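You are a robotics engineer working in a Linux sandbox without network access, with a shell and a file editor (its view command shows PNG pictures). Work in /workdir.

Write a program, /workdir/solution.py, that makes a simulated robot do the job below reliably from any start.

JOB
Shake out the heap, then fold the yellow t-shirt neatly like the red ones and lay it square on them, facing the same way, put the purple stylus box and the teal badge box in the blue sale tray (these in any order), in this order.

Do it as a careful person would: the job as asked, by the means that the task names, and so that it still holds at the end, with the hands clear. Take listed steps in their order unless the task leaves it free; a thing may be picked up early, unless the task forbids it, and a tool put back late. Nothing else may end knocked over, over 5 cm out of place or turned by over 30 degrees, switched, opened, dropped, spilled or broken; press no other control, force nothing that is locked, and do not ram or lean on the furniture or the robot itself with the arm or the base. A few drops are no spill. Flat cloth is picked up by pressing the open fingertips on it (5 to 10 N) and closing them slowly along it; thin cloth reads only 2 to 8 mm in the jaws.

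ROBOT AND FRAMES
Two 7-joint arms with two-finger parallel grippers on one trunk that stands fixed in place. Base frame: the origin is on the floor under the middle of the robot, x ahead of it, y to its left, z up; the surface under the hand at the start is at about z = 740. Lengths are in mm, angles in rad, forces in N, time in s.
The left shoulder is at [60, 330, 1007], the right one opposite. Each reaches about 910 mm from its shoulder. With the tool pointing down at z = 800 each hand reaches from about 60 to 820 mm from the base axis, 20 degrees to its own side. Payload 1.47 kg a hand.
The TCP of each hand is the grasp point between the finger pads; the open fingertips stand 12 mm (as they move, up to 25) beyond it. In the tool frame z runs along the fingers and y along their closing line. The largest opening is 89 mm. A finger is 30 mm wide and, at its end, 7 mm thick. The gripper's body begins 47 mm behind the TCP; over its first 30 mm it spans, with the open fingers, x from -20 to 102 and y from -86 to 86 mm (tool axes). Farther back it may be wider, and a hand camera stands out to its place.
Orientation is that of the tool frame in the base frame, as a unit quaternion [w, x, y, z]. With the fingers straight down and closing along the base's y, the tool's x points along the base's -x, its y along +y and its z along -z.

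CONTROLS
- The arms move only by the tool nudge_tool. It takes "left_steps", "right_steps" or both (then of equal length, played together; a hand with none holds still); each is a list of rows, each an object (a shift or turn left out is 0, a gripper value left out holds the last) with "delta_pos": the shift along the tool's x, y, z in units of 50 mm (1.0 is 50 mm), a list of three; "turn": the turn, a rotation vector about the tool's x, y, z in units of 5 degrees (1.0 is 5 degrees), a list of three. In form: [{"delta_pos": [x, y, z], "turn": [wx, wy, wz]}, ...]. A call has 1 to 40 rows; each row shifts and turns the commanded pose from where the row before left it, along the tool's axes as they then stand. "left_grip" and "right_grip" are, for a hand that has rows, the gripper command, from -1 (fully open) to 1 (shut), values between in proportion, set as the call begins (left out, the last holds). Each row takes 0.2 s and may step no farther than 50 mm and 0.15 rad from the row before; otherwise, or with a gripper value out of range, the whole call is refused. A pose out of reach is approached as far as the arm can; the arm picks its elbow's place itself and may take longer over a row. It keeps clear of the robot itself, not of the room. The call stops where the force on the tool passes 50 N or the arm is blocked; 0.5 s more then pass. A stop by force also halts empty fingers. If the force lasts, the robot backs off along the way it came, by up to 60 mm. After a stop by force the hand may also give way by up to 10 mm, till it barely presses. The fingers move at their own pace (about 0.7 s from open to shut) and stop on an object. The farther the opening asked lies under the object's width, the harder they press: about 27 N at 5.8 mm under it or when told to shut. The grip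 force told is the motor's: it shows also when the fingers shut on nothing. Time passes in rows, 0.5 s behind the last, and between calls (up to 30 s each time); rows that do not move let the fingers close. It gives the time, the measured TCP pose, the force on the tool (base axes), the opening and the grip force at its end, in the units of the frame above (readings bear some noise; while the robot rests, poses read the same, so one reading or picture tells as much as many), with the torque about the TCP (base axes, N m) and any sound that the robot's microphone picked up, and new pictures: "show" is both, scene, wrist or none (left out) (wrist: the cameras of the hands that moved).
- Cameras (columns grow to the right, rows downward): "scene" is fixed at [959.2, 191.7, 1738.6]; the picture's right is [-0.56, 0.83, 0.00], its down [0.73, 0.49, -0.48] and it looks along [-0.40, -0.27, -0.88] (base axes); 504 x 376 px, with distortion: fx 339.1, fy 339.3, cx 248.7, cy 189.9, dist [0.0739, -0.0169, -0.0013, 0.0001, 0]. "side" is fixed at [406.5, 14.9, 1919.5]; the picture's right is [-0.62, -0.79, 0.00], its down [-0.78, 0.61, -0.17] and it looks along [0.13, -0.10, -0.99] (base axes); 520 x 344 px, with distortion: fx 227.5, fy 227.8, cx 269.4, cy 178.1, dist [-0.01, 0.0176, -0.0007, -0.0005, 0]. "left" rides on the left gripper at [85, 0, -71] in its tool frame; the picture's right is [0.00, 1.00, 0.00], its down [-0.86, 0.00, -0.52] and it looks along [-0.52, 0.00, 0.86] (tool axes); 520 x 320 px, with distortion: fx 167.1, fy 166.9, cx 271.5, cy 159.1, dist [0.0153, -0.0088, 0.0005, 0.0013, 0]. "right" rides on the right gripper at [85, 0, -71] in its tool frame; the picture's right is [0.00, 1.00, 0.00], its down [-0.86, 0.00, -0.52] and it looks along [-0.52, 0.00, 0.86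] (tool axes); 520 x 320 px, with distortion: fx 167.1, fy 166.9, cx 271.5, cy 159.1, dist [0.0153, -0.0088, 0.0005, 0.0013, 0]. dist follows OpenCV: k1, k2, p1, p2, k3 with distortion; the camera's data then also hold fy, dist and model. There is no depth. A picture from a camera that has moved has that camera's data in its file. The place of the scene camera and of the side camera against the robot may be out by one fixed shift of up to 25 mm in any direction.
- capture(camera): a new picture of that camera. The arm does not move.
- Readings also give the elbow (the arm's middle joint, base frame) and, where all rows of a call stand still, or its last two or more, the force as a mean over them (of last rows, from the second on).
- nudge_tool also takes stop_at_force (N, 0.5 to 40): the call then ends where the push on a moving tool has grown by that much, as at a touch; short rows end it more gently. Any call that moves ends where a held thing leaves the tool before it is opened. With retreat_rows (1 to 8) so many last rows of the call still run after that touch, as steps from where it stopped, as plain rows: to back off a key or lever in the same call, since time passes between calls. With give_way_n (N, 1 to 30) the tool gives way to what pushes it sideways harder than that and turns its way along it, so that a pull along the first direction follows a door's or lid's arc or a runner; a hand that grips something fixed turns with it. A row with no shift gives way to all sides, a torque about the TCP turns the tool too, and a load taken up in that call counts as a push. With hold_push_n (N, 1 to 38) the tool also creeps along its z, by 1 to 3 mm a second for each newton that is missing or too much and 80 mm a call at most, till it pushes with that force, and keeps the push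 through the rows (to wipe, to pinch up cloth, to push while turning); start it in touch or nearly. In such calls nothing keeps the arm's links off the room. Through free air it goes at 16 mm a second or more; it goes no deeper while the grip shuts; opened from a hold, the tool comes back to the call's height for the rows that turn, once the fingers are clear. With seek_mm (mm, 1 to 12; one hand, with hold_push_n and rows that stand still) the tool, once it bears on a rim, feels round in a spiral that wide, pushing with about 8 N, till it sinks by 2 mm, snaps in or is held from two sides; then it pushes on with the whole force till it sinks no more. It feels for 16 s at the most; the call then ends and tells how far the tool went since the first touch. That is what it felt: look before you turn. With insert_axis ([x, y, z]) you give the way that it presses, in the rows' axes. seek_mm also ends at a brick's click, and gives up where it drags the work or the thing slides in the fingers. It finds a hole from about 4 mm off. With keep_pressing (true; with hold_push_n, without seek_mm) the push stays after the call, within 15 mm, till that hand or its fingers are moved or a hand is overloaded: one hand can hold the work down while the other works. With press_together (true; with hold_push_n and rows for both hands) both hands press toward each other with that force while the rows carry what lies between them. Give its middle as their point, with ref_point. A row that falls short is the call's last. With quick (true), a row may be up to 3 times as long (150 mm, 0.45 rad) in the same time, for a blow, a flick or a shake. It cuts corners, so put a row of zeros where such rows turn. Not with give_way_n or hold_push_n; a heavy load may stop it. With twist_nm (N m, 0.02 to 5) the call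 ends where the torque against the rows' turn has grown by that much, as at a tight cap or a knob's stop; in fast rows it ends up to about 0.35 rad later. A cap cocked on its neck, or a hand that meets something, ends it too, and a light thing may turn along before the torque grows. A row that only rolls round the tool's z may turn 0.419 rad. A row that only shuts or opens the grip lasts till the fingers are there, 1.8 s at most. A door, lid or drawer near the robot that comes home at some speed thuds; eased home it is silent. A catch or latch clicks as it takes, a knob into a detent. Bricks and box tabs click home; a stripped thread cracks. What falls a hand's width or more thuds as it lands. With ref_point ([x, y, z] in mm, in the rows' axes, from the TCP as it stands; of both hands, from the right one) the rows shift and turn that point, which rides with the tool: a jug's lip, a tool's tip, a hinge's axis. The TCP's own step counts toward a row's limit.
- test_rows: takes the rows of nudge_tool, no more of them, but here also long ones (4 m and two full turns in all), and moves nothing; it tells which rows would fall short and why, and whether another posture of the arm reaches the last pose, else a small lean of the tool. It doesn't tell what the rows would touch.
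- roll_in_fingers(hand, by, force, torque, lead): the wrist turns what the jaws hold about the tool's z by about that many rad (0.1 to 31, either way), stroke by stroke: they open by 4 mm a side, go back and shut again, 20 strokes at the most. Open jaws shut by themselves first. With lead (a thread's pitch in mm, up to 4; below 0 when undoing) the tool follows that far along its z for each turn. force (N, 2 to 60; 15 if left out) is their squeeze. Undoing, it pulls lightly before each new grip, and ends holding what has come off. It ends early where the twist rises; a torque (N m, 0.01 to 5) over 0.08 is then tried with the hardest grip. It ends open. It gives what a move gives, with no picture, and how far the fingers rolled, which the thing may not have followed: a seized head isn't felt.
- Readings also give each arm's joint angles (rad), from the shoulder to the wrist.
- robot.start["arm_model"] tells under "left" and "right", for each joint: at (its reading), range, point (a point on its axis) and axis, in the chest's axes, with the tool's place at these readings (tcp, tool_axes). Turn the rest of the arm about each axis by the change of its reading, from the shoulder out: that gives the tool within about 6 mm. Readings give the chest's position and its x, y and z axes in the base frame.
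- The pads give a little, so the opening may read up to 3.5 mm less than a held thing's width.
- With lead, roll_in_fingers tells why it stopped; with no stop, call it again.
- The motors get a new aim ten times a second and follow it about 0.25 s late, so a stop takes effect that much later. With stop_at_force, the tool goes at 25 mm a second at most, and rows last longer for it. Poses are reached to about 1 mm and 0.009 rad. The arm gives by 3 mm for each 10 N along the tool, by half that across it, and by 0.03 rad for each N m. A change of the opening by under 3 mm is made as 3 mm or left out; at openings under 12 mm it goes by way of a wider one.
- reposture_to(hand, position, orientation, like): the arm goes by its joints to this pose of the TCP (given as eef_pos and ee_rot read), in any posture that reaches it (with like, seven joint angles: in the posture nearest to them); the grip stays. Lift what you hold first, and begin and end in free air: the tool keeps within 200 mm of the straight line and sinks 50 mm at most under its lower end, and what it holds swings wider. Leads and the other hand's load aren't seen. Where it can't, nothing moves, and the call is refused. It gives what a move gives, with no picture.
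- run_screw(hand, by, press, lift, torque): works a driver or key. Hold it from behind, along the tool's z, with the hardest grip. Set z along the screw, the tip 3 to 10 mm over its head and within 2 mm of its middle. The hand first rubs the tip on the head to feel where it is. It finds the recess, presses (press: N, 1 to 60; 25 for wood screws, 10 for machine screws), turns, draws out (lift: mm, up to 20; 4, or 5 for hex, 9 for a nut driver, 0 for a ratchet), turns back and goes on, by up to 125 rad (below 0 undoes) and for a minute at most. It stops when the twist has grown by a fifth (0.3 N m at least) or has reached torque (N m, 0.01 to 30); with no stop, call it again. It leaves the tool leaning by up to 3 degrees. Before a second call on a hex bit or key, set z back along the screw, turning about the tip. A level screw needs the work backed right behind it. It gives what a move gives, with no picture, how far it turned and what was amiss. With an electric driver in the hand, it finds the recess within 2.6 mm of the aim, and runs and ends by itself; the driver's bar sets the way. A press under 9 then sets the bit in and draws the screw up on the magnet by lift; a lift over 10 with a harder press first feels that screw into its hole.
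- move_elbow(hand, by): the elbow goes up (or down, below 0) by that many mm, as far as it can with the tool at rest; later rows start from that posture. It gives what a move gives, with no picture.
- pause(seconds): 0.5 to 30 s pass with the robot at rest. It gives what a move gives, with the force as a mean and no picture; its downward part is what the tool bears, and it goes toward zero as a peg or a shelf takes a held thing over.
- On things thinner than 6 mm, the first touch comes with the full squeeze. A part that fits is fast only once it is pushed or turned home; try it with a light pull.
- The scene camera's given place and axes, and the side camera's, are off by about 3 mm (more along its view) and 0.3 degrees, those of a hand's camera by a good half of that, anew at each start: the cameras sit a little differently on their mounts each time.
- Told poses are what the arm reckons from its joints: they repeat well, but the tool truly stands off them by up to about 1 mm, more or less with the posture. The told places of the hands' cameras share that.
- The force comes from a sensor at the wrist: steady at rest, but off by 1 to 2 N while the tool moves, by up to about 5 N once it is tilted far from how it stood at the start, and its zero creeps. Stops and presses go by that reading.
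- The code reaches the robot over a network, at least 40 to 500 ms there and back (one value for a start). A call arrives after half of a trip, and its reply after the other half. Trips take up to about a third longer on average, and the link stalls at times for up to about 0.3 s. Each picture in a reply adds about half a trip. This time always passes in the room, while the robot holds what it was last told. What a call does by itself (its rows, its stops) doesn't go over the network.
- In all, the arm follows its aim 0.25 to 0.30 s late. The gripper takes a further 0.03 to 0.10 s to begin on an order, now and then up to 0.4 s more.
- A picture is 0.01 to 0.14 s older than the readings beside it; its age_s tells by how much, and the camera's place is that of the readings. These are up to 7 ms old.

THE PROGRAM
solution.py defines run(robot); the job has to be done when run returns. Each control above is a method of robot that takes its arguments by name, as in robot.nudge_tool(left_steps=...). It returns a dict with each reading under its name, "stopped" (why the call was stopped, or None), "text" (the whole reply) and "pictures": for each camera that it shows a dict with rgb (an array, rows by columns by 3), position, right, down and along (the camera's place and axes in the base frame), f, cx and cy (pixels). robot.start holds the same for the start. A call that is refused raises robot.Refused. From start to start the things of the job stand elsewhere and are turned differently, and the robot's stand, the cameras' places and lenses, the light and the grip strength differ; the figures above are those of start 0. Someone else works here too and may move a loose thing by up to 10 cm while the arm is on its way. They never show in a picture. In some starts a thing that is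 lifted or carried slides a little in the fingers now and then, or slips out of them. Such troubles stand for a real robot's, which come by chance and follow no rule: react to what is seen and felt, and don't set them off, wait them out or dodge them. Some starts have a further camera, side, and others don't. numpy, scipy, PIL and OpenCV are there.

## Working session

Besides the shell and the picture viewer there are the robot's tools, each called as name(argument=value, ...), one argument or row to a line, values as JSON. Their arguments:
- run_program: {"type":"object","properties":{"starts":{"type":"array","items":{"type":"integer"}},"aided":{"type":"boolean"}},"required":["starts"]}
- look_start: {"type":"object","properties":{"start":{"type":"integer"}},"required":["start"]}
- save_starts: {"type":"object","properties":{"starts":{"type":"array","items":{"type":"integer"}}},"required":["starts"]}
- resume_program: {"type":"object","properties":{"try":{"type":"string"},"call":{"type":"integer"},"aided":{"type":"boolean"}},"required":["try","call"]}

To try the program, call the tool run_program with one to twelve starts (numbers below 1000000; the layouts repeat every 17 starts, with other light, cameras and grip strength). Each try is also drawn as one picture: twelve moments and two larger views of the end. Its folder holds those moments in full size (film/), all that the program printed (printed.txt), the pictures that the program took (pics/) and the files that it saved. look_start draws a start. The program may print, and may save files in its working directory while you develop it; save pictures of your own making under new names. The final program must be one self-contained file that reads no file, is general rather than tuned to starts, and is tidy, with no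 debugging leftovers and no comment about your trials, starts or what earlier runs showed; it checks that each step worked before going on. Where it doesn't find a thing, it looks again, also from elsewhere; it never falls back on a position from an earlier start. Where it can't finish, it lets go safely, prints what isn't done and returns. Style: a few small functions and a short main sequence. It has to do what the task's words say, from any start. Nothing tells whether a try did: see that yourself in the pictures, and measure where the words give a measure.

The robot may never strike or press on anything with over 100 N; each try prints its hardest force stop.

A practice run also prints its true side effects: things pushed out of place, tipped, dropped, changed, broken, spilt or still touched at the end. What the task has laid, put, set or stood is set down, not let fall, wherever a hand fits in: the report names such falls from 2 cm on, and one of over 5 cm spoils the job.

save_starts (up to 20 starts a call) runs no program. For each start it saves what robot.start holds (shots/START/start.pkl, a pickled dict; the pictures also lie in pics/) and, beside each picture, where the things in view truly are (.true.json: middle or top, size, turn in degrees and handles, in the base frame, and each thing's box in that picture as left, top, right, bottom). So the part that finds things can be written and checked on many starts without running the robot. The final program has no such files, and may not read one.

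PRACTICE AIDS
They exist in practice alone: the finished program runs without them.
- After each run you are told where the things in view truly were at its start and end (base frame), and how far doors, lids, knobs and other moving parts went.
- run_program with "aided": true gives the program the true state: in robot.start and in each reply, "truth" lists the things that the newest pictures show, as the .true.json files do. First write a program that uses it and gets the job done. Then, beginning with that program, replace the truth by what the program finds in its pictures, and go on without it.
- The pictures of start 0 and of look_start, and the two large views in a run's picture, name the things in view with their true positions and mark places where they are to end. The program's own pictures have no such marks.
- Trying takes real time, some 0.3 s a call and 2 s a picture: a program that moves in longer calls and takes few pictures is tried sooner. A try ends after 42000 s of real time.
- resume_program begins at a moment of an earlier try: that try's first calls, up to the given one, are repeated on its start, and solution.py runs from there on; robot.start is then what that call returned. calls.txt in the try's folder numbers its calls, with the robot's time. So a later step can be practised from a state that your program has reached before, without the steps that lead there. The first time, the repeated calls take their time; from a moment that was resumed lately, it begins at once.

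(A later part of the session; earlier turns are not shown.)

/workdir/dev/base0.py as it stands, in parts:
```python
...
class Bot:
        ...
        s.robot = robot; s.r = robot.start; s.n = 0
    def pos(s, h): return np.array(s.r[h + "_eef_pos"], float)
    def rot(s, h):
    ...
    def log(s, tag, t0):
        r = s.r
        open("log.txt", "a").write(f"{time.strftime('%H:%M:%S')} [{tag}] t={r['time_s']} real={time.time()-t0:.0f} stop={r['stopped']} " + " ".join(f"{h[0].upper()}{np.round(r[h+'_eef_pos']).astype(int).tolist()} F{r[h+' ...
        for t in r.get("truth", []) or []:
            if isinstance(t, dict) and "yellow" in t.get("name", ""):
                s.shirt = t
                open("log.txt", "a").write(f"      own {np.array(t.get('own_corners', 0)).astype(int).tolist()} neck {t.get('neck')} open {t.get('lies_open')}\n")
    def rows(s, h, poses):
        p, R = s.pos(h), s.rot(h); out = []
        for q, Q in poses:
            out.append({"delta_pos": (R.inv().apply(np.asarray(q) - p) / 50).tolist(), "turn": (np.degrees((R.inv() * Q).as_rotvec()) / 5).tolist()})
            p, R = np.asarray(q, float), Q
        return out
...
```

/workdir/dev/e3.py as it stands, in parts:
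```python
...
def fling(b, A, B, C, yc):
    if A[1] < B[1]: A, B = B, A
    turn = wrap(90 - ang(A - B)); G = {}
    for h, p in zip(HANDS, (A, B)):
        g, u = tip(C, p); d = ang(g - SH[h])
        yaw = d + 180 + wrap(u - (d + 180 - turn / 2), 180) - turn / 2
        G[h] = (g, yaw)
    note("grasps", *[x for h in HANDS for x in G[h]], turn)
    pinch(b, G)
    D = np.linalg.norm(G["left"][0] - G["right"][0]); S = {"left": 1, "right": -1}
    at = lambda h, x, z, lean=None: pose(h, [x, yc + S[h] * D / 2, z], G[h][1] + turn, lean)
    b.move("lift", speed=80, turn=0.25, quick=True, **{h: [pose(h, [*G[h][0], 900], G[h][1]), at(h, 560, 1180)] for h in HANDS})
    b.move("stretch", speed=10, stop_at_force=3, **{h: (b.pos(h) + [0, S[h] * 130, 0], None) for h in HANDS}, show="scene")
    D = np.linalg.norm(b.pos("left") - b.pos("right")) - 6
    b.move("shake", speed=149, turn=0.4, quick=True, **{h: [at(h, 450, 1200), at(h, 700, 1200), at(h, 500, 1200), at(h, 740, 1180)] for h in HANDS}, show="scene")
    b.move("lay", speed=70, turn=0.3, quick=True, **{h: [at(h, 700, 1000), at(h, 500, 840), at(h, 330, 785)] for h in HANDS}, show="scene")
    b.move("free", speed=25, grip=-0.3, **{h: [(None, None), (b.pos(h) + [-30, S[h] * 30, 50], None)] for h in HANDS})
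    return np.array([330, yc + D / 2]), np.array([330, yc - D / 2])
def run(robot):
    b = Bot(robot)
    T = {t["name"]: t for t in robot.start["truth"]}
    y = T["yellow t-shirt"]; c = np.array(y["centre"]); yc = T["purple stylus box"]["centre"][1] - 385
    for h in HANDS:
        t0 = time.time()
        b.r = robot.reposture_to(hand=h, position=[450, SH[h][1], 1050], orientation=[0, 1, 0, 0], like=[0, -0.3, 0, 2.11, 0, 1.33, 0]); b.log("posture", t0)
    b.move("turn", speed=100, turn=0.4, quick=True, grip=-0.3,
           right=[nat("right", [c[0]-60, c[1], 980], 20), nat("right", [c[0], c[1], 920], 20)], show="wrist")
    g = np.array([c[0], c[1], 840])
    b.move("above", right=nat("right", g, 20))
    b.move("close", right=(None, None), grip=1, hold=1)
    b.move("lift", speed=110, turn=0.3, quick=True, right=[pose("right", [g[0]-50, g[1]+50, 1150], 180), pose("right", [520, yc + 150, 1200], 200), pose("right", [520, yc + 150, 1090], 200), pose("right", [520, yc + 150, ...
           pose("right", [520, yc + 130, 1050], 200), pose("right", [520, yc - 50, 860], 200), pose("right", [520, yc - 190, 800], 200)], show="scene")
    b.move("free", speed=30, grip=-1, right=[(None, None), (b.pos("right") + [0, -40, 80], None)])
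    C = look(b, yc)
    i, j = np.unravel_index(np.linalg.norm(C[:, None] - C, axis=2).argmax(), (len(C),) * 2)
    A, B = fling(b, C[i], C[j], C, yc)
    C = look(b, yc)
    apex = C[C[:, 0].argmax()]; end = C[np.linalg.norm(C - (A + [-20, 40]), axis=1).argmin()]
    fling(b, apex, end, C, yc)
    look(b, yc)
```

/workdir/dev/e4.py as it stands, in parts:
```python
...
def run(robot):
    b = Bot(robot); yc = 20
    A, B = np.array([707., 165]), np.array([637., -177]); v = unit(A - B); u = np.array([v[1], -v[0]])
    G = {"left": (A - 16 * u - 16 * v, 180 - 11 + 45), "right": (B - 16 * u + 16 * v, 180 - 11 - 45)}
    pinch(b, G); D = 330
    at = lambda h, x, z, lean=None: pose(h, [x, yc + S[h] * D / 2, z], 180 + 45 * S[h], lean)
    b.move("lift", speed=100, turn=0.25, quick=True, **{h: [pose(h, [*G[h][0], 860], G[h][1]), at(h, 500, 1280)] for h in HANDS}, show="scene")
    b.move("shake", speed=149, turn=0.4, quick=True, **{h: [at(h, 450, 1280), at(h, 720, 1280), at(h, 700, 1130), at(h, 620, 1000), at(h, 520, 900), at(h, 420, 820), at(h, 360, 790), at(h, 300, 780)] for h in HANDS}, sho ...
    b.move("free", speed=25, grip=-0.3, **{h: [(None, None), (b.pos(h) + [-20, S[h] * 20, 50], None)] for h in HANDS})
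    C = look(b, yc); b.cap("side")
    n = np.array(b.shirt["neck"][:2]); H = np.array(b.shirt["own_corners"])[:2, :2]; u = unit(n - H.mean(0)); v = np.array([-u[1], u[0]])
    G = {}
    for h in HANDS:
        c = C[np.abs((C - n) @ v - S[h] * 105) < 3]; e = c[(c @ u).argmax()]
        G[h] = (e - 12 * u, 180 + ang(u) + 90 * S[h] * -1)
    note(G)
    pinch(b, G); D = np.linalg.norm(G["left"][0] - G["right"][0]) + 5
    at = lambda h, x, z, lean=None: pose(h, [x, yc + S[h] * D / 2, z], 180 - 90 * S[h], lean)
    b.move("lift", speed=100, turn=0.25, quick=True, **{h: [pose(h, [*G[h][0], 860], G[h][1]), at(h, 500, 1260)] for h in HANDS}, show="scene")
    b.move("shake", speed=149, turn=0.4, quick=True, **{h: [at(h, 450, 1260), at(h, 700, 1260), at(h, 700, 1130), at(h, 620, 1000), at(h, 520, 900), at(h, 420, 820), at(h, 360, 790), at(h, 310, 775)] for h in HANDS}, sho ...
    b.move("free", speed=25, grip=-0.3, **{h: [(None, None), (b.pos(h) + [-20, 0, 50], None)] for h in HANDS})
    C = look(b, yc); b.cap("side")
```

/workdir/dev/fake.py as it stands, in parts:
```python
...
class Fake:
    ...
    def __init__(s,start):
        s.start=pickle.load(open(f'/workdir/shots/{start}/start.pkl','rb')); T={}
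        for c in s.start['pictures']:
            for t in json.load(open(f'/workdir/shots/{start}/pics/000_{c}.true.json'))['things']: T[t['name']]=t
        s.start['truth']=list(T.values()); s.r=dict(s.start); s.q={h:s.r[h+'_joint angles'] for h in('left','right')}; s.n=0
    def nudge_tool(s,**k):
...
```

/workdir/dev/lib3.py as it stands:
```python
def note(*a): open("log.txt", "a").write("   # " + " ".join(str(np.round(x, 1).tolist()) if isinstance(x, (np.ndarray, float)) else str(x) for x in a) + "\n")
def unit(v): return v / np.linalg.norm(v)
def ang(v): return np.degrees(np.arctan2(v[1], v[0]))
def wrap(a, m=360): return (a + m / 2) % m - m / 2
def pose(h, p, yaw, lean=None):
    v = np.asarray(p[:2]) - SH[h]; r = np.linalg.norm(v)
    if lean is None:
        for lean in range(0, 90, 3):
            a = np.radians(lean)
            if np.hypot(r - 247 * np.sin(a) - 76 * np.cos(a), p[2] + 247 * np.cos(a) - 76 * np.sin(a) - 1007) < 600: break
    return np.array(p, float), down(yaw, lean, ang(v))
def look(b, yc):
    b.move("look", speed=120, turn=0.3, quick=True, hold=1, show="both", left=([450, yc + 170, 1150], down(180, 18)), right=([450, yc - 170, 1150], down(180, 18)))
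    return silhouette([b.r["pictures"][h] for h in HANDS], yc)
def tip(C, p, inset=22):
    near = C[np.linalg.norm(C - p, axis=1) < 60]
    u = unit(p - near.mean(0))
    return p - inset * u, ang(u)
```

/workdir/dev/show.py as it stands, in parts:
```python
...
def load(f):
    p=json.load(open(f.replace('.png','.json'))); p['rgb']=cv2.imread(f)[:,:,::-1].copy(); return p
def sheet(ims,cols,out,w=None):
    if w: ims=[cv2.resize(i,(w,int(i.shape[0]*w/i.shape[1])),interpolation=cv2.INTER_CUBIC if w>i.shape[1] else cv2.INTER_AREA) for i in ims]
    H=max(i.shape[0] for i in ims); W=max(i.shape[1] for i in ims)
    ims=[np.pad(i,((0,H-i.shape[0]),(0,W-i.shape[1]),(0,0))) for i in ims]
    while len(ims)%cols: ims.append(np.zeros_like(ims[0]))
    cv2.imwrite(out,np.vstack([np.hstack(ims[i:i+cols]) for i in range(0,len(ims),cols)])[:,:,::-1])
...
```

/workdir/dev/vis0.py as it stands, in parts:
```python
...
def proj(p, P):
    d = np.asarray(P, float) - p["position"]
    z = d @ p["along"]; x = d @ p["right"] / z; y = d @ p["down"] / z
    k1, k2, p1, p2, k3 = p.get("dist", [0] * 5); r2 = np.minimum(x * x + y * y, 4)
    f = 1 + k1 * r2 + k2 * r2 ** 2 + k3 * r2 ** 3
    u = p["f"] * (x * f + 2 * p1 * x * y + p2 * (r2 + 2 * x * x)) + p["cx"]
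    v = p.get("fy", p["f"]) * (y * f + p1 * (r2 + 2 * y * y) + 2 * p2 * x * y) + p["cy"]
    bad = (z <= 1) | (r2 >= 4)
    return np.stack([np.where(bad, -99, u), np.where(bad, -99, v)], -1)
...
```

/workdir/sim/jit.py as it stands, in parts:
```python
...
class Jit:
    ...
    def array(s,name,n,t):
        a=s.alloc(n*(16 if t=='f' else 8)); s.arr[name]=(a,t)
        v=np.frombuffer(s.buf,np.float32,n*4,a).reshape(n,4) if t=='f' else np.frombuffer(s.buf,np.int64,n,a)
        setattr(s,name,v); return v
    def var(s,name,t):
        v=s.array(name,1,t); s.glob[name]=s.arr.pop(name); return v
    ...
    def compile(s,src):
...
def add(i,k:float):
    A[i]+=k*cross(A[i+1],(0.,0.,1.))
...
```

```bash
cd /workdir/sim && cat > cloth.py <<'E'
import numpy as np, cv2
from jit import Jit
# pattern: u across, v from the hem up
PAT=dict(hem=176,pit=(176,295),cuff0=(245,268),cuff1=(295,368),sh=(168,430),neck=(63,462),back=447,front=402,disc=317)
def mesh(P=PAT):
    NI,NJ,NA,NS=16,13,6,5; ids={}; uv=[]; side=[]; tri=[]
    us=np.r_[np.linspace(-1,-P['neck'][0]/P['sh'][0],6)[:-1],np.linspace(-1,1,7)*P['neck'][0]/P['sh'][0],np.linspace(P['neck'][0]/P['sh'][0],1,6)[1:]]
    def top(i,f):
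        u=us[i]*P['sh'][0]; a=abs(u); n=P['neck']
        if a>=n[0]-1e-6: return np.array([u,np.interp(a,[n[0],P['sh'][0]],[n[1],P['sh'][1]])])
        return np.array([u,n[1]-(n[1]-P['front' if f>0 else 'back'])*(1-(a/n[0])**2)**0.75])
    def vid(i,j,f):
        if 0<=i<=NI:
            seam=(i in(0,NI) and j<=NJ) or (j==NJ+NA and (i<=5 or i>=NI-5))
            u=(2*i/NI-1); b=np.array([u*P['pit'][0],P['pit'][1]])
            p=np.array([u*np.interp(j,[0,NJ],[P['hem'],P['pit'][0]]),b[1]*j/NJ]) if j<=NJ else b+(top(i,f)-b)*(j-NJ)/NA
        else:
            seam=j in(NJ,NJ+NA); s=-1 if i<0 else 1; k=(-i if i<0 else i-NI)/NS; t=(j-NJ)/NA
            a=np.array(P['pit'])*(1-t)+np.array(P['sh'])*t; c=np.array(P['cuff0'])*(1-t)+np.array(P['cuff1'])*t; p=(a+(c-a)*k)*[s,1]
        key=(i,j,0 if seam else f)
        if key not in ids: ids[key]=len(uv); uv.append(p); side.append(key[2])
        return ids[key]
    face=[]
    for f in(1,-1):
        for i in range(-NS,NI+NS):
            for j in range(0 if 0<=i<NI else NJ,NJ+NA):
                a,b,c,d=vid(i,j,f),vid(i+1,j,f),vid(i+1,j+1,f),vid(i,j+1,f)
                T=[(a,b,c),(a,c,d)] if (i+j)%2 else [(a,b,d),(b,c,d)]
                if any(all(side[k]==0 for k in t) for t in T) or (side[T[0][0]]==0 and 0): T=[(a,b,d),(b,c,d)] if (i+j)%2 else [(a,b,c),(a,c,d)]
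                for t in T: tri.append(t if f>0 else t[::-1]); face.append(f)
    key=dict(H0=ids[0,0,0],H1=ids[NI,0,0],S0=ids[-NS,NJ+NA,0],S1=ids[NI+NS,NJ+NA,0],N=ids[NI//2,NJ+NA,-1])
    return np.array(uv),np.array(side),np.array(tri),np.array(face),key
SRC='''
def broad():
    for t in range(NT):
        a=T[3*t]; b=T[3*t+1]; c=T[3*t+2]
        m=(X[a]+X[b]+X[c])*0.33333; TC[t]=m; TV[t]=(V[a]+V[b]+V[c])*0.33333
        p=X[a]-m; q=X[b]-m; r=X[c]-m
        TR[t]=sqrt(max(dot(p,p),max(dot(q,q),dot(r,r))))+h+3.0
    nvt=0
    for i in range(NV):
        x=X[i]
        for t in range(NT):
            d=x-TC[t]; dd=dot(d,d)
            if dd<3600.0:
                u=V[i]-TV[t]; r=TR[t]+sqrt(dot(u,u))*tb
                if dd<r*r and VTOK[i*NT+t]>0:
                    VT[2*nvt]=i; VT[2*nvt+1]=t; nvt+=1
    for e in range(NE):
        a=E[2*e]; b=E[2*e+1]; EC[e]=(X[a]+X[b])*0.5; EV[e]=(V[a]+V[b])*0.5
    nee=0
    for e in range(NE):
        x=EC[e]
        for g in range(e+1,NE):
            d=x-EC[g]; dd=dot(d,d)
            if dd<3000.0:
                u=EV[e]-EV[g]; r=(L[e]+L[g])*0.42+h+2.0+sqrt(dot(u,u))*tb
                if dd<r*r and EEOK[e*NE+g]>0:
                    EE[2*nee]=e; EE[2*nee+1]=g; nee+=1
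def keep(a,b,c,d,w:float,n:float,dist:float):
    u=V[a]*w.x+V[b]*w.y+V[c]*w.z+V[d]*w.w
    if dist<h+0.7+max(-dot(u,n),0.0)*tn*1.5+sqrt(dot(u,u))*tn*0.3:
        s=W[a]*w.x*w.x+W[b]*w.y*w.y+W[c]*w.z*w.z+W[d]*w.w*w.w
        if s>0.05 and nc<190000:
            k=4*nc; CI[k]=a; CI[k+1]=b; CI[k+2]=c; CI[k+3]=d; CW[nc]=w; CN[nc]=n; CS[nc]=1.0/s; nc+=1
def narrow():
    nc=0
    for t in range(NT):
        x=X[T[3*t]]; p=X[T[3*t+1]]-x; q=X[T[3*t+2]]-x; n=cross(p,q); nn=dot(n,n)+0.001
        TN[t]=n/sqrt(nn); TA[t]=cross(q,n)/nn; TB[t]=cross(n,p)/nn
    for k in range(nvt):
        i=VT[2*k]; t=VT[2*k+1]; d=X[i]-X[T[3*t]]
        b1=dot(d,TA[t])
        if b1<-0.08: continue
        b2=dot(d,TB[t])
        if b2<-0.08 or b1+b2>1.08: continue
        n=TN[t]; z=dot(d,n)
        if z<0.0:
            z=-z; n=-n
        if z<14.0: keep(i,T[3*t],T[3*t+1],T[3*t+2],(1.,-1.,0.)+b1*(0.,1.,-1.)+b2*((0.,1.,0.)-w4),n,z)
    for k in range(nee):
        e=2*EE[2*k]; g=2*EE[2*k+1]; a=E[e]; b=E[e+1]; c=E[g]; f=E[g+1]
        p=X[b]-X[a]; q=X[f]-X[c]; d=X[a]-X[c]
        pp=dot(p,p); qq=dot(q,q); pq=dot(p,q); pd=dot(p,d); qd=dot(q,d)
        s=(pq*qd-pd*qq)/(pp*qq-pq*pq+1.0)
        if s<-0.15 or s>1.15: continue
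        s=min(max(s,0.0),1.0); r=(pq*s+qd)/qq
        if r<-0.15 or r>1.15: continue
        r=min(max(r,0.0),1.0); n=d+p*s-q*r; z=sqrt(dot(n,n))+0.00001
        if z<14.0: keep(a,b,c,f,(1.,0.,-1.)+s*(-1.,1.,0.)+r*((0.,0.,1.)-w4),n/z,z)
def edges():
    for e in range(NE):
        a=E[2*e]; b=E[2*e+1]; d=X[b]-X[a]; l=sqrt(dot(d,d))+0.00001; c=l-L[e]
        if c<0.0: c=c*soft
        d=d*(c/(l*(W[a]+W[b]+0.02)))
        X[a]+=d*W[a]; X[b]-=d*W[b]
def sub():
    for i in range(NV):
        XP[i]=X[i]
        if W[i]>0.0:
            v=V[i]; n=VN[i]; z=dot(v,n)
            v=v-(v*damp+n*z*(abs(z)*drag+ndamp)+(0.,0.,9810.))*dt
            X[i]+=v*dt
        else: X[i]+=KV[i]*dt
    for k in range(NB):
        j=4*k; a=BI[j]; b=BI[j+1]; c=BI[j+2]; e=BI[j+3]; w=BW[k]
        d=X[a]*w.x+X[b]*w.y+X[c]*w.z+X[e]*w.w
        u=V[a]*w.x+V[b]*w.y+V[c]*w.z+V[e]*w.w
        d=(d+u*bdamp)*kb
        X[a]-=d*w.x*W[a]; X[b]-=d*w.y*W[b]; X[c]-=d*w.z*W[c]; X[e]-=d*w.w*W[e]
    edges(); edges()
    for k in range(nc):
        j=4*k; a=CI[j]; b=CI[j+1]; c=CI[j+2]; e=CI[j+3]; w=CW[k]; n=CN[k]
        d=X[a]*w.x+X[b]*w.y+X[c]*w.z+X[e]*w.w
        z=h-dot(d,n)
        if z>0.0:
            u=d-(XP[a]*w.x+XP[b]*w.y+XP[c]*w.z+XP[e]*w.w); r=dot(u,n)
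            z=min(z,max(-r,0.0)+0.05)
            u=u-n*r
            d=(n*z-u*min(1.0,muc*z/(sqrt(dot(u,u))+0.000001)))*CS[k]
            X[a]+=d*w.x*W[a]; X[b]+=d*w.y*W[b]; X[c]+=d*w.z*W[c]; X[e]+=d*w.w*W[e]
    for i in range(NV):
        x=X[i]
        if W[i]>0.0 and x.z<60.0:
            for k in range(nbox):
                d=x-min(max(x,LO[k]),HI[k]); l=sqrt(dot(d,d))+0.000001; z=BR[k]-l
                if z>0.0:
                    n=d/l; u=x-XP[i]; u=u-n*dot(u,n)
                    x+=n*z-u*min(1.0,BM[k]*z/(sqrt(dot(u,u))+0.000001))
            X[i]=x
        V[i]=(x-XP[i])/dt
def normals():
    for i in range(NV): VN[i]=(0.,0.,0.)
    for t in range(NT):
        for k in range(3): VN[T[3*t+k]]+=TN[t]*TF[t]
    for i in range(NV): VN[i]=VN[i]/(sqrt(dot(VN[i],VN[i]))+0.001)
def step():
    broad()
    for a in range(4):
        narrow(); normals()
        for b in range(5): sub()
def raster():
    for t in range(rn):
        a=RP[3*t]; b=RP[3*t+1]; c=RP[3*t+2]
        lo=max(min(a,min(b,c)),0.0); hi=min(max(a,max(b,c)),rsize)
        p=b-a; q=c-a; det=p.x*q.y-p.y*q.x
        if abs(det)<0.0001: continue
        for y in range(int(lo.y),int(hi.y)+1):
            for x in range(int(lo.x),int(hi.x)+1):
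                dx=float(x)-a.x; dy=float(y)-a.y
                u=(dx*q.y-dy*q.x)/det; v=(dy*p.x-dx*p.y)/det
                if u>=0.0 and v>=0.0 and u+v<=1.0:
                    z=a.z+u*p.z+v*q.z; k=y*rw+x
                    if z<IMG[k].z: IMG[k]=u*(1.,0.,0.)+v*(0.,1.,0.)+z*(0.,0.,1.)+float(t)*w4
'''
class Cloth:
    DT=0.02
    def __init__(s,kb=0.006,mu=0.6,muc=0.6,drag=0.004,damp=0.3,ndamp=1.0,P=PAT):
        s.P=P; s.uv,s.side,s.tri,s.face,s.key=mesh(P); uv,tri=s.uv,s.tri; j=s.j=Jit(120<<20); ed={}
        for t,(a,b,c) in enumerate(tri):
            for p,q,r in((a,b,c),(b,c,a),(c,a,b)): ed.setdefault((min(p,q),max(p,q)),[]).append((r,t))
        E=np.array(list(ed)); ef=np.array([np.mean([s.face[t] for _,t in v]) for v in ed.values()]); B=[];BW=[]
        for (a,b),v in ed.items():
            if len(v)==2 and s.face[v[0][1]]==s.face[v[1][1]]:
                c,d=v[0][0],v[1][0]; A=np.vstack([uv[[a,b,c,d]].T,np.ones(4)]); w=np.linalg.svd(A)[2][-1]; B.append((a,b,c,d)); BW.append(w)
        o=np.random.RandomState(0).permutation(len(E)); E=E[o]; ef=ef[o]; s.E=E
        NV,NT,NE,NB=len(uv),len(tri),len(E),len(B); j.K=dict(NV=NV,NT=NT,NE=NE,NB=NB)
        for n,k in dict(X=NV,XP=NV,V=NV,KV=NV,VN=NV,W=NV,TC=NT,TV=NT,TR=NT,TN=NT,TA=NT,TB=NT,TF=NT,EC=NE,EV=NE,L=NE,BW=NB,CW=200000,CN=200000,CS=200000,LO=9,HI=9,BR=9,BM=9,RP=30000,IMG=1200*800).items(): j.array(n,k,'f')
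        for n,k in dict(T=3*NT,E=2*NE,BI=4*NB,VT=1000000,EE=2000000,CI=800000,VTOK=NV*NT,EEOK=NE*NE).items(): j.array(n,k,'i')
        for n in 'nvt nee nc nbox rn rw'.split(): j.var(n,'i')
        for n,v in dict(h=2.8,dt=s.DT/20,tb=s.DT*1.3,tn=s.DT/4,soft=0.03,damp=damp,ndamp=ndamp,drag=drag,kb=kb,bdamp=0.008,muc=muc,w4=(0,0,0,1),rsize=0).items(): j.var(n,'f')[:]=v
        j.T[:]=tri.ravel(); j.E[:]=E.ravel(); j.BI[:]=np.ravel(B); j.BW[:]=BW; j.W[:]=1; j.TF[:]=s.face[:,None]
        s.L=np.linalg.norm(uv[E[:,0]]-uv[E[:,1]],axis=1); j.L[:]=s.L[:,None]
        d=np.linalg.norm(uv[:,None]-uv[tri].mean(1),axis=2); same=s.side[:,None]*s.face>=0
        j.VTOK[:]=(~(same&(d<32))&~(np.arange(NV)[:,None,None]==tri).any(2)).ravel()
        m=uv[E].mean(1); d=np.linalg.norm(m[:,None]-m,axis=2); sh=(E[:,None,:,None]==E[None,:,None,:]).any((2,3))
        j.EEOK[:]=(~((ef[:,None]*ef>=0)&(d<36))&~sh).ravel()
        j.compile(SRC); s.mu=mu; s.O=np.array([500,0,740.]); s.boxes([]); s.flat()
    def boxes(s,B,xe=240):
        j=s.j; B=[((xe,-3000,0),(3000,3000,740),12,s.mu),((-3000,-3000,0),(xe-70,3000,740),12,s.mu),((-3000,-3000,0),(3000,3000,400),12,s.mu)]+B; j.nbox[0]=len(B)
        for k,(lo,hi,r,mu) in enumerate(B): j.LO[k,:3]=np.array(lo)-s.O+r; j.HI[k,:3]=np.array(hi)-s.O-r; j.BR[k]=r+1.3; j.BM[k]=mu
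    @property
    def x(s): return s.j.X[:,:3]+s.O
    def set(s,x): s.j.X[:,:3]=x-s.O; s.j.V[:]=0; s.j.W[:]=1
    def flat(s,c=(520,0),yaw=0,up=1):
        a=np.radians(yaw); v=s.uv[:,1]-230; u=-s.uv[:,0]*up
        s.set(np.stack([c[0]+v*np.cos(a)-u*np.sin(a),c[1]+v*np.sin(a)+u*np.cos(a),743+1.45*s.side*up],1))
    def step(s,idx=None,target=None):
        j=s.j; j.W[:]=1
        if idx is not None and len(idx): j.W[idx]=0; j.KV[idx,:3]=(target-s.x[idx])/s.DT
        j.step()
    def speed(s): return np.linalg.norm(s.j.V[:,:3],axis=1)
    def raster(s,P,w,h):
        j=s.j; j.rn[0]=len(P); j.rw[0]=w; j.rsize[0]=(w-1,h-1,1e9,0); j.RP[:3*len(P),:3]=P.reshape(-1,3); j.IMG[:w*h]=(0,0,1e9,-1); j.raster()
        return j.IMG[:w*h].reshape(h,w,4).copy()
    def colour(s,buf,light=(-0.35,0.1,0.93)):
        t=buf[...,3].astype(int); m=(t>=0)&(t<len(s.tri)); t=t[m]; b=buf[m][:,:2]; w=np.c_[1-b.sum(1),b]; T=s.tri[t]; x=s.x
        uv=(s.uv[T]*w[...,None]).sum(1); n=np.cross(x[s.tri[:,1]]-x[s.tri[:,0]],x[s.tri[:,2]]-x[s.tri[:,0]]); n/=np.linalg.norm(n,axis=1)[:,None]+1e-9
        vn=np.zeros_like(x)
        for k in range(3): np.add.at(vn,s.tri[:,k],n*s.face[:,None])
        N=(vn[T]*w[...,None]).sum(1); N/=np.linalg.norm(N,axis=1)[:,None]+1e-9
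        col=np.tile(np.array([225,155,30.]),(len(t),1)); r=np.hypot(uv[:,0],uv[:,1]-s.P['disc']); fr=s.face[t]>0
        col[fr&(r<56)]=(92,68,50); col[fr&(r<22)]=(245,70,40); col[np.abs(uv[:,1]-14)<2]*=0.8
        return m,col*(0.45+0.55*np.abs(N@light))[:,None]
    def view(s,kind='top',res=1.5,c=(520,0),half=380):
        x=s.x; n=int(2*half/res)
        P={'top':np.c_[c[1]+half-x[:,1],c[0]+half-x[:,0],-x[:,2]*res],'side':np.c_[x[:,0]-c[0]+half,720+2*half-x[:,2],x[:,1]],'front':np.c_[c[1]+half-x[:,1],720+2*half-x[:,2],x[:,0]]}[kind]/res
        buf=s.raster(P[s.tri],n,n); im=np.full((n,n,3),150.); m,col=s.colour(buf,{'top':(-0.35,0.1,0.93),'side':(0.3,0.9,0.3),'front':(0.9,0.3,0.3)}[kind]); im[m]=col
        z=np.where(m,-buf[...,2],740 if kind=='top' else -buf[...,2][m].max() if m.any() else 0).astype(np.float32)
        im*=(1-np.clip((cv2.GaussianBlur(z,(0,0),4/res)-z)*0.12,0,0.5))[...,None]
        return im.astype(np.uint8)
    def crossings(s):
        from scipy.spatial import cKDTree
        x=s.x; pr=cKDTree(x[s.E].mean(1)).sparse_distance_matrix(cKDTree(x[s.tri].mean(1)),30,output_type='ndarray'); e=s.E[pr['i']]; t=s.tri[pr['j']]
        ok=~(e[:,:,None]==t[:,None,:]).any((1,2)); e,t=e[ok],t[ok]
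        d=x[e[:,1]]-x[e[:,0]]; p=x[t[:,1]]-x[t[:,0]]; q=x[t[:,2]]-x[t[:,0]]; o=x[e[:,0]]-x[t[:,0]]
        h=np.cross(d,q); a=(p*h).sum(1)+1e-12; u=(o*h).sum(1)/a; k=np.cross(o,p); v=(d*k).sum(1)/a; w=(q*k).sum(1)/a
        return int(((u>0)&(v>0)&(u+v<1)&(w>0)&(w<1)).sum())
E
cat > t1.py <<'E'
import sys,time; sys.path.insert(0,'/workdir/dev'); from show import *; from cloth import *
c=Cloth(); print(len(c.uv),len(c.tri)); ims=[]
def go(idx,to,T):
    x0=c.x[idx] if idx is not None else None; n=int(T/c.DT); t=time.time()
    for k in range(1,n+1): c.step(idx,None if idx is None else x0+np.array(to)*(1-np.cos(np.pi*k/n))/2)
    print(round((time.time()-t)/T,2),'s/s',c.j.nvt,c.j.nee,c.j.nc,'cross',c.crossings(),'v',c.speed().max().round(1),c.speed().mean().round(1),'z',c.x[:,2].min().round(),c.x[:,2].max().round())
go(None,0,0.5); ims.append(c.view())
i=np.where(np.linalg.norm(c.uv-[30,170],axis=1)<22)[0]; go(i,(0,0,450),2); go(i,(0,0,0),1); ims.append(c.view('front')); go(i,(0,0,-340),2); go(None,0,1.5); ims+= [c.view(),c.view('side')]
i=np.where(np.linalg.norm(c.uv-c.uv[c.key['H1']],axis=1)<25)[0]; go(i,(0,0,700),2.5); go(i,(0,0,0),2); ims+=[c.view('front'),c.view('side')]; print({k:c.x[v].round() for k,v in c.key.items()})
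sheet(ims,3,'/workdir/view/a.png')
E
python3 t1.py
```

```text
760 1456
1.14 s/s [5148] [15101] [13388] cross 0 v 0.1 0.0 z 741.0 745.0
1.28 s/s [7271] [24531] [3237] cross 16 v 377.2 106.2 z 828.0 1194.0
1.31 s/s [7107] [24005] [3418] cross 14 v 109.7 27.4 z 830.0 1194.0
1.44 s/s [11088] [38172] [2128] cross 41 v 91.3 8.4 z 741.0 869.0
1.69 s/s [11717] [40242] [2216] cross 53 v 68.5 3.9 z 741.0 855.0
1.4 s/s [5287] [16832] [3575] cross 13 v 267.7 72.4 z 870.0 1445.0
1.11 s/s [5262] [16771] [6088] cross 13 v 54.5 20.4 z 870.0 1445.0
{'H0': array([ 293., -208., 1181.]), 'H1': array([ 379., -128., 1441.]), 'S0': array([331., -58., 870.]), 'S1': array([ 349., -117., 1042.]), 'N': array([ 475., -167.,  987.])}
```

View /workdir/view/a.png

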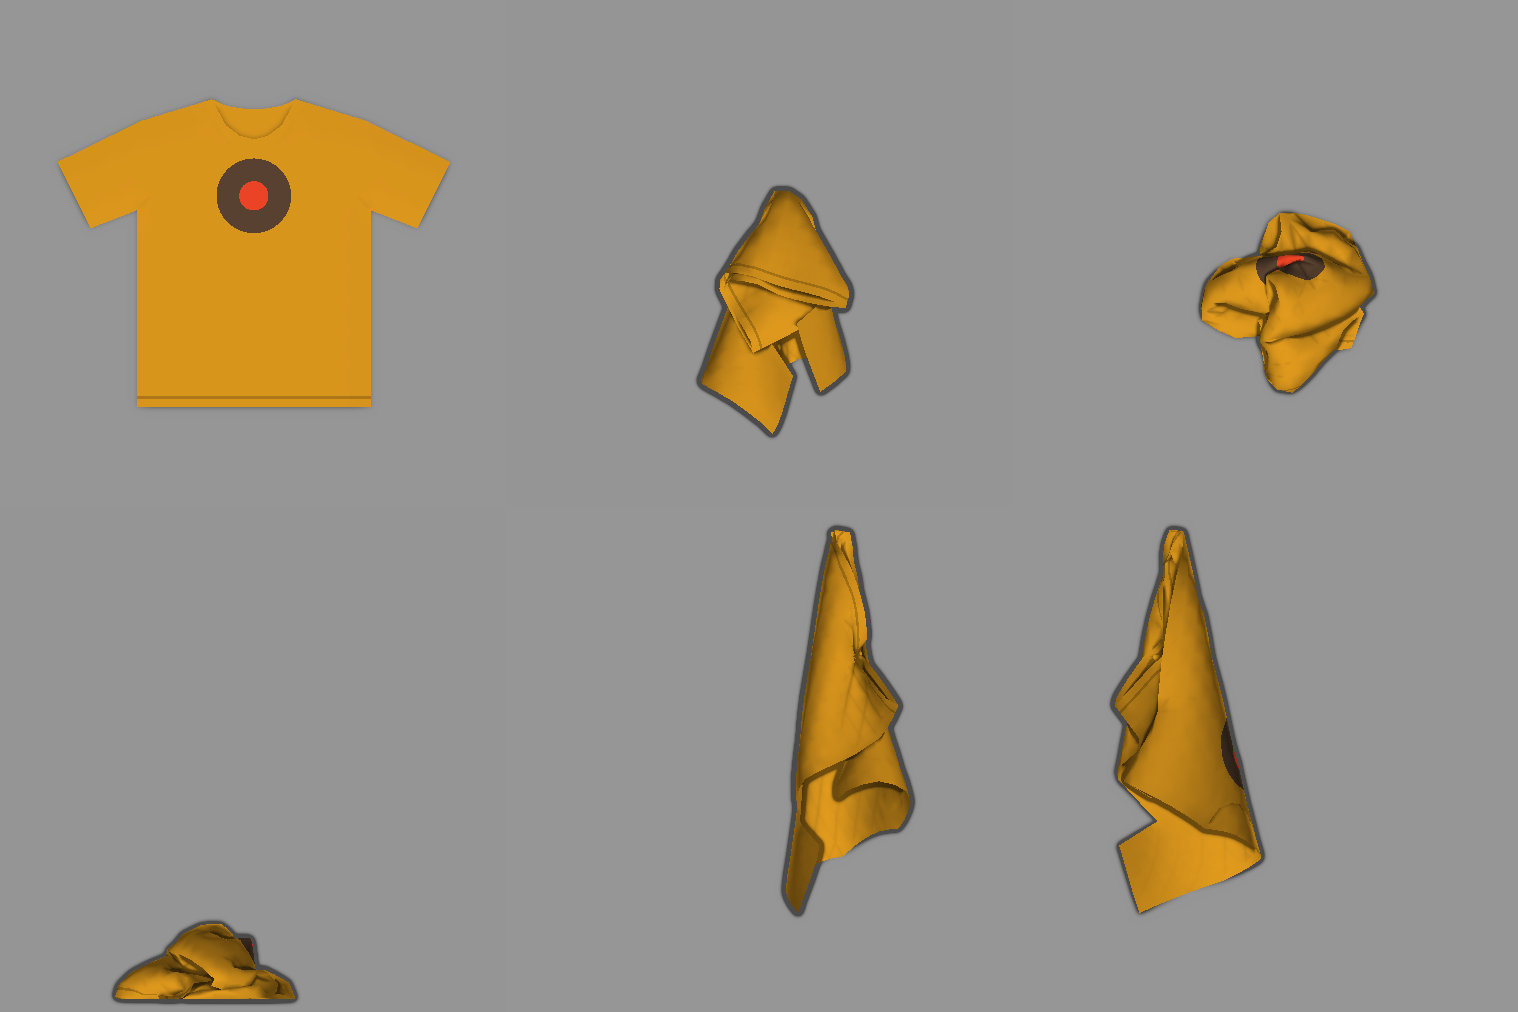

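```bash
cd /workdir/sim && python3 - <<'E'
s=open('cloth.py').read()
s=s.replace("    edges(); edges()\n","""    for k in range(8): edges()
    for k in range(nh):
        e=HE[k]; a=E[2*e]; b=E[2*e+1]; d=X[b]-X[a]; l=sqrt(dot(d,d))+0.00001
        d=d*(max(l-L[e],0.0)/l); F[a]+=d; F[b]-=d
""")
s=s.replace("dict(X=NV,","dict(F=NV,X=NV,").replace("dict(T=3*NT,","dict(HE=NE,T=3*NT,").replace("'nvt nee nc nbox rn rw'","'nvt nee nc nbox rn rw nh'").replace("soft=0.03","soft=0.008")
s=s.replace("        j.step()\n","        he=np.where(j.W[s.E[:,0],0]!=j.W[s.E[:,1],0])[0]; j.nh[0]=len(he); j.HE[:len(he)]=he; j.F[:]=0\n        j.step()\n")
open('cloth.py','w').write(s)
E
cat > world.py <<'E'
"""The robot's API on my own cloth model (idealised pinch, no rigid things but pile, board and tray as obstacles)."""
import sys, json, pickle, numpy as np, cv2
sys.path[:0]=['/workdir/dev','/workdir/sim']; import kin, geo
from cloth import Cloth
from scipy.spatial.transform import Rotation as Rot
H=('left','right')
def truth(start):
    d=pickle.load(open(f'/workdir/shots/{start%17}/start.pkl','rb')); T={}
    for c in d['pictures']:
        for t in json.load(open(f'/workdir/shots/{start%17}/pics/000_{c}.true.json'))['things']:
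            if 'red' in t['name'] and t['centre'][2]<760 and t['name'] in T: continue
            T[t['name']]=t
    return d,T
def tip(w): return 25-13*(w/89)**2.6
def seg(a,b,c,d):
    t=np.linspace(0,1,9)[:,None]; return np.linalg.norm((a+t*(b-a))[:,None]-(c+t*(d-c)),axis=2).min()
class World:
    class Refused(Exception): pass
    def __init__(s,start,cloth=None,verbose=True):
        d,s.T=truth(start); s.rng=np.random.RandomState(start); s.c=cloth or Cloth(); s.verbose=verbose; s.warn=[]; s.film=[]
        s.p={h:np.array(d[h+'_eef_pos']) for h in H}; s.R={h:Rot.from_quat(np.roll(d[h+'_ee_rot'],-1)) for h in H}; s.q={h:np.array(d[h+'_joint angles']) for h in H}
        s.w={h:89. for h in H}; s.wt=dict(s.w); s.held={h:None for h in H}; s.t=0; s.n=0; s.awake=0; s.calm=99; s.F={h:np.zeros(3) for h in H}; s.lat=s.rng.uniform(0.1,0.6)
        r=s.T['folded red t-shirt']['centre']; y=s.T['sale tray']['top']; s.pile=np.array(r[:2]); s.xe=y[0]-440; s.tray=y
        s.c.boxes([((r[0]-116,r[1]-102,700),(r[0]+116,r[1]+102,781),14,0.6),((y[0]-240,y[1]-85,700),(y[0]+80,y[1]+85,749),12,0.6),((y[0]-75,y[1]-80,700),(y[0]+75,y[1]+80,777),10,0.5)],s.xe)
        s.cam=d['pictures']['left']; s.start=dict(d); s.start['truth']=list(s.T.values()); s.onstep=None; s.rays=None
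    def say(s,*a):
        s.warn.append(' '.join(map(str,a)))
        if s.verbose: print('!! call',s.n,*a)
    def heap(s,seed):
        c=s.c; g=np.random.RandomState(seed); at=np.array(s.T['yellow t-shirt']['centre'][:2]); c.boxes_keep=c.j.nbox[0]; c.j.nbox[0]=1
        c.flat(at,g.uniform(0,360),g.choice([-1,1])); i=np.where(np.linalg.norm(c.uv-[g.uniform(-120,120),g.uniform(60,380)],axis=1)<20)[0]
        for to,T in(((0,0,520),1.6),((0,0,0),0.8),((0,0,-400),1.6)):
            x0=c.x[i]; n=int(T/c.DT)
            for k in range(1,n+1): c.step(i,x0+np.array(to)*(1-np.cos(np.pi*k/n))/2)
        for k in range(60): c.step()
        x=c.x; x[:,:2]+=at-x[:,:2].mean(0); c.set(x); c.j.nbox[0]=c.boxes_keep
    def grab(s,h):
        x=s.c.x; l=s.R[h].inv().apply(x-s.p[h]); w=s.w[h]; t=tip(w)
        d=np.hypot(np.maximum(abs(l[:,0])-15,0),np.maximum(abs(l[:,1])-w/2,0)); ok=(l[:,2]<t+14)&(l[:,2]>-35)
        o=s.held[H[1-H.index(h)]]
        if o is not None: ok[o['i']]=False
        i=np.where(ok&(d<5))[0]
        if len(i)<4: i=np.where(ok&(d<10))[0]
        if not len(i): s.w[h]=0.; return
        to=l[i].copy(); mid=np.clip(l[i,1].mean(),-w/2,w/2); half=np.abs(l[i,1]-mid).max()
        to[:,1]=(l[i,1]-mid)*0.45; to[:,2]-=0.85*(half-abs(l[i,1]-mid))+2
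        from scipy.sparse.csgraph import connected_components
        k=connected_components(np.linalg.norm(s.c.uv[i][:,None]-s.c.uv[i],axis=2)<30)[0]
        s.held[h]=dict(i=i,a=l[i],b=to,t=s.t); s.w[h]=min(3.3+0.35*max(len(i)-6,0)+1.5*(k-1),14)
    def tick(s):
        s.t+=0.02; I=[];X=[]
        for h in H:
            if s.wt[h]<1 and s.w[h]>14.5: s.grab(h)
            elif s.wt[h]>s.w[h]+3: s.held[h]=None; s.w[h]=s.wt[h]
            elif s.wt[h]>=1: s.w[h]=s.wt[h]
            g=s.held[h]
            if g:
                k=min((s.t-g['t'])/0.6,1); x=s.p[h]+s.R[h].apply(g['a']+(g['b']-g['a'])*k); x[:,2]=np.maximum(x[:,2],741.3); I.append(g['i']); X.append(x)
        if I: s.calm=0
        if s.calm<25:
            s.c.step(*((np.concatenate(I),np.vstack(X)) if I else ())); s.awake+=0.02
            s.calm=s.calm+1 if np.percentile(s.c.speed(),97)<12 else 0
            if s.onstep: s.onstep(s)
        for h in H: s.F[h]=0.7*s.F[h]+0.3*(s.c.j.F[s.held[h]['i'],:3].sum(0)/20*1.25 if s.held[h] else 0)
    def check(s,h,p,R):
        s.q[h],e=kin.ik(h,p,R.as_matrix(),s.q[h]*[1,1,.8,1,.9,1,1],25)
        return e
    def clearance(s):
        C={}
        for h in H:
            x,R,P,A=kin.fk(h,s.q[h]); C[h]=[(P[0]-[0,0,267],P[0],65),(P[0],P[3],60),(P[3],P[4],55),(P[4],P[6],50),(P[6],x-70*R[:,2],42),(x-62*R[:,2]-65*R[:,1],x-62*R[:,2]+65*R[:,1],22),(x-62*R[:,2],x-62*R[:,2]+80*R[:,0],22)]
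        own=min(seg(*C[h][0][:2],*b[:2])-65-b[2] for h in H for b in C[h][3:])
        return min(own,min(seg(*a[:2],*b[:2])-a[2]-b[2] for a in C['left'] for b in C['right']))
    def nudge_tool(s,**k):
        s.n+=1; path={}; N=0; stopped=None
        for _ in range(int(s.lat/2/0.02)): s.tick()
        for h in H:
            rows=k.get(h+'_steps')
            if not rows: continue
            if len(rows)>40 or N not in(0,len(rows)): raise s.Refused('rows')
            N=len(rows); p,R=s.p[h],s.R[h]; P=[p]; Q=[R]
            for row in rows:
                d=50*np.array(row.get('delta_pos',[0,0,0.])); t=np.radians(5*np.array(row.get('turn',[0,0,0.]))); m=3 if k.get('quick') else 1
                if np.linalg.norm(d)>50*m+1e-6 or np.linalg.norm(t)>0.15*m+1e-6: raise s.Refused(f'row too long {d} {t}')
                p=p+R.apply(d); R=R*Rot.from_rotvec(t); P.append(p); Q.append(R)
            path[h]=(np.array(P),Rot.concatenate(Q))
        dur=np.full(N,0.2); step=np.max([np.linalg.norm(np.diff(P,axis=0),axis=1) for P,_ in path.values()],0)
        if k.get('stop_at_force'): dur=np.maximum(dur,step/25)
        if any(h+'_grip' in k for h in path) and step[0]<0.05 and any(abs(44.5*(1-k[h+'_grip'])-s.w[h])>8 for h in path if h+'_grip' in k): dur[0]=1.0
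        T=np.r_[0,np.cumsum(dur)]; a=b=0.; t=0; end=T[-1]; F0={h:s.F[h].copy() for h in H}; row=-1; worst={}; near=1e9; gripped=False
        from scipy.spatial.transform import Slerp
        sl={h:Slerp(T,Q) for h,(P,Q) in path.items()}; f={h:[P[0].copy(),P[0].copy()] for h,(P,Q) in path.items()}
        while t<end+0.5:
            t+=0.02; u=float(np.clip(t-0.11,0,end)); a+=(u-a)*0.22; b+=(a-b)*0.22
            if t>0.12 and not gripped:
                gripped=True
                for h in path:
                    if h+'_grip' in k: s.wt[h]=44.5*(1-k[h+'_grip'])
            for h,(P,Q) in path.items():
                aim=np.array([np.interp(u,T,P[:,i]) for i in range(3)]); f[h][0]+=(aim-f[h][0])*0.22; f[h][1]+=(f[h][0]-f[h][1])*0.22
                s.p[h]=f[h][1].copy(); s.R[h]=sl[h](min(b,T[-1]))
                if k.get('stop_at_force') and not stopped and np.linalg.norm(s.F[h]-F0[h])>k['stop_at_force']: stopped='the force on the tool changed by as much as was asked'; end=min(u,end)
            r=np.searchsorted(T,b)
            if r!=row or t>=end+0.5:
                row=r
                for h in path:
                    e=s.check(h,s.p[h],s.R[h])
                    if e>max(worst.get(h,(0,))[0],3): worst[h]=(round(e),s.p[h].round(),s.q[h].round(1))
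                near=min(near,s.clearance())
            s.tick()
        for h,(P,Q) in path.items(): s.p[h]=np.array([np.interp(end,T,P[:,i]) for i in range(3)]); s.R[h]=sl[h](end)
        for h,v in worst.items(): s.say(h,'short',*v)
        if near<5: s.say('arms close',round(near))
        for h in H:
            if np.linalg.norm(s.F[h])>12: s.say(h,'pulls',s.F[h].round())
        for _ in range(int(s.lat/2/0.02)): s.tick()
        return s.reply(stopped,list(path) if k.get('show') in('wrist','both') else [])
    def reposture_to(s,hand,position,orientation,like):
        s.n+=1; s.p[hand]=np.array(position,float); s.R[hand]=Rot.from_quat(np.roll(orientation,-1)); s.q[hand],e=kin.ik(hand,s.p[hand],s.R[hand].as_matrix(),like); s.t+=4; return s.reply()
    def pause(s,seconds):
        s.n+=1
        for _ in range(int(seconds/0.02)): s.tick()
        return s.reply()
    def capture(s,camera): s.n+=1; return s.reply(None,[camera])
    def reply(s,stopped=None,cams=()):
        r=dict(stopped=stopped,text='',time_s=round(s.t,1),pictures={c:s.picture(c) for c in cams if c in H}); x=s.c.x; K=s.c.key
        for h in H: r.update({h+'_eef_pos':s.p[h].round(1).tolist(),h+'_ee_rot':np.roll(s.R[h].as_quat(),1).tolist(),h+'_wrist_force':s.F[h].round(1).tolist(),h+'_width':round(s.w[h],1),h+'_joint angles':s.q[h].tolist()})
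        r['truth']=[dict(name='yellow t-shirt',own_corners=x[[K[k] for k in('H0','H1','S0','S1')]].round().tolist(),neck=x[K['N']].round().tolist(),lies_open=s.lies_open())]
        return r
    def lies_open(s):
        c=s.c; P=np.c_[(c.x[:,:2]-c.x[:,:2].min(0))/3,c.x[:,2]]; a=(c.raster(P[c.tri],300,300)[...,3]>=0).sum()*9
        e=c.uv[c.tri[c.face<0]]; p,q=e[:,1]-e[:,0],e[:,2]-e[:,0]; return round(a/np.abs(p[:,0]*q[:,1]-p[:,1]*q[:,0]).sum()*2,2)
    def picture(s,h):
        R=s.R[h]; p={k:s.cam[k] for k in('f','fy','cx','cy','dist')}
        p.update(position=s.p[h]+R.apply([85,0,-71]),right=R.apply([0,1,0]),down=R.apply([-0.856,0,-0.517]),along=R.apply([-0.517,0,0.856]))
        if s.rays is None:
            u,v=np.meshgrid(np.arange(520.),np.arange(320.)); s.rays=cv2.undistortPoints(np.stack([u,v],-1).reshape(-1,1,2),np.array([[p['f'],0,p['cx']],[0,p['fy'],p['cy']],[0,0,1]]),np.array(p['dist'])).reshape(320,520,2)
        D=p['along']+s.rays[...,:1]*p['right']+s.rays[...,1:]*p['down']; o=p['position']; hit=lambda z:(o+D*((z-o[2])/np.minimum(D[...,2:],-1e-3)))
        P=hit(740); depth=(740-o[2])/np.minimum(D[...,2],-1e-3); im=np.empty((320,520,3)); im[:]=(165,152,142); im*=(1+0.08*np.sin(P[...,:1]/90+P[...,1:2]/140)); im[P[...,0]<s.xe]=(45,42,40)
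        im[(abs(P[...,0]-s.tray[0]+80)<160)&(abs(P[...,1]-s.tray[1])<85)]=(205,155,95); Q=hit(770); im[(abs(Q[...,0]-s.tray[0])<75)&(abs(Q[...,1]-s.tray[1])<80)]=(55,78,135)
        for z in(745,760,781): Q=hit(z); m=(abs(Q[...,0]-s.pile[0])<116)&(abs(Q[...,1]-s.pile[1])<102); im[m]=(190,72,55); depth[m]=((z-o[2])/np.minimum(D[...,2],-1e-3))[m]
        x=s.c.x; uv=geo.proj(p,x); z=(x-o)@p['along']; bad=(uv[:,0]==-99)[s.c.tri].any(1); tri=np.c_[uv,z][s.c.tri]; tri[bad]=0
        buf=s.c.raster(tri,520,320); buf[buf[...,2]>depth+3]=(0,0,1e9,-1); m,col=s.c.colour(buf); im[m]=col
        zz=np.where(m,o[2]+D[...,2]*buf[...,2],740).astype(np.float32); im*=(1-np.clip((cv2.GaussianBlur(zz,(0,0),2)-zz)*0.1,0,0.45))[...,None]
        for g in(-1,1):
            w=s.w[h]/2; t=tip(s.w[h]); F=np.array([[a,g*b,c] for a in(-15,15) for b,c in((w,t),(w+7,t),(w,-20),(w+22,-20),(w+25,-45),(30,-47))])
            cv2.fillConvexPoly(im,cv2.convexHull(geo.proj(p,s.p[h]+R.apply(F)).astype(np.int32)),(35,32,30))
        im[290:]=(190,180,170); im=cv2.GaussianBlur(im,(0,0),0.9)+s.rng.normal(0,2.5,im.shape)
        p['rgb']=np.clip(im,0,255).astype(np.uint8); return p
E
cat > t2.py <<'E'
import sys,time,os; sys.path[:0]=['/workdir/dev','/workdir/sim']; from show import *; from world import *; os.chdir('/tmp')
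src=''.join(open('/workdir/dev/'+f).read() for f in('base0.py','vis0.py','lib3.py','e4.py')); src=src[:src.index('    n = np.array(b.shirt')]; G={}; exec(src,G)
ims=[]
for kw in(dict(),dict(drag=0.001,ndamp=0.3),dict(drag=0.002,ndamp=0.5,damp=1.0)):
    w=World(1,Cloth(**kw)); w.c.flat((672-230*0.98,-6+230*0.19),169,-1); open('log.txt','w')
    for h in H: w.reposture_to(h,[450,170 if h=='left' else -150,1150],[0,1,0,0],[0,-0.3,0,2.11,0,1.33,0])
    w.start=w.reply(); t=time.time(); G['run'](w); print(time.time()-t,w.awake); os.system("cut -c10-200 log.txt | grep -A1 -E 'lift|shake'"); ims.append(w.c.view())
sheet(ims,3,'/workdir/view/a.png')
E
python3 t2.py
```

```text
Traceback (most recent call last):
  File "/workdir/sim/t2.py", line 7, in <module>
    w.start=w.reply(); t=time.time(); G['run'](w); print(time.time()-t,w.awake); os.system("cut -c10-200 log.txt | grep -A1 -E 'lift|shake'"); ims.append(w.c.view())
                                      ~~~~~~~~^^^
  File "<string>", line 127, in run
  File "<string>", line 54, in cap
KeyError: 'side'
```

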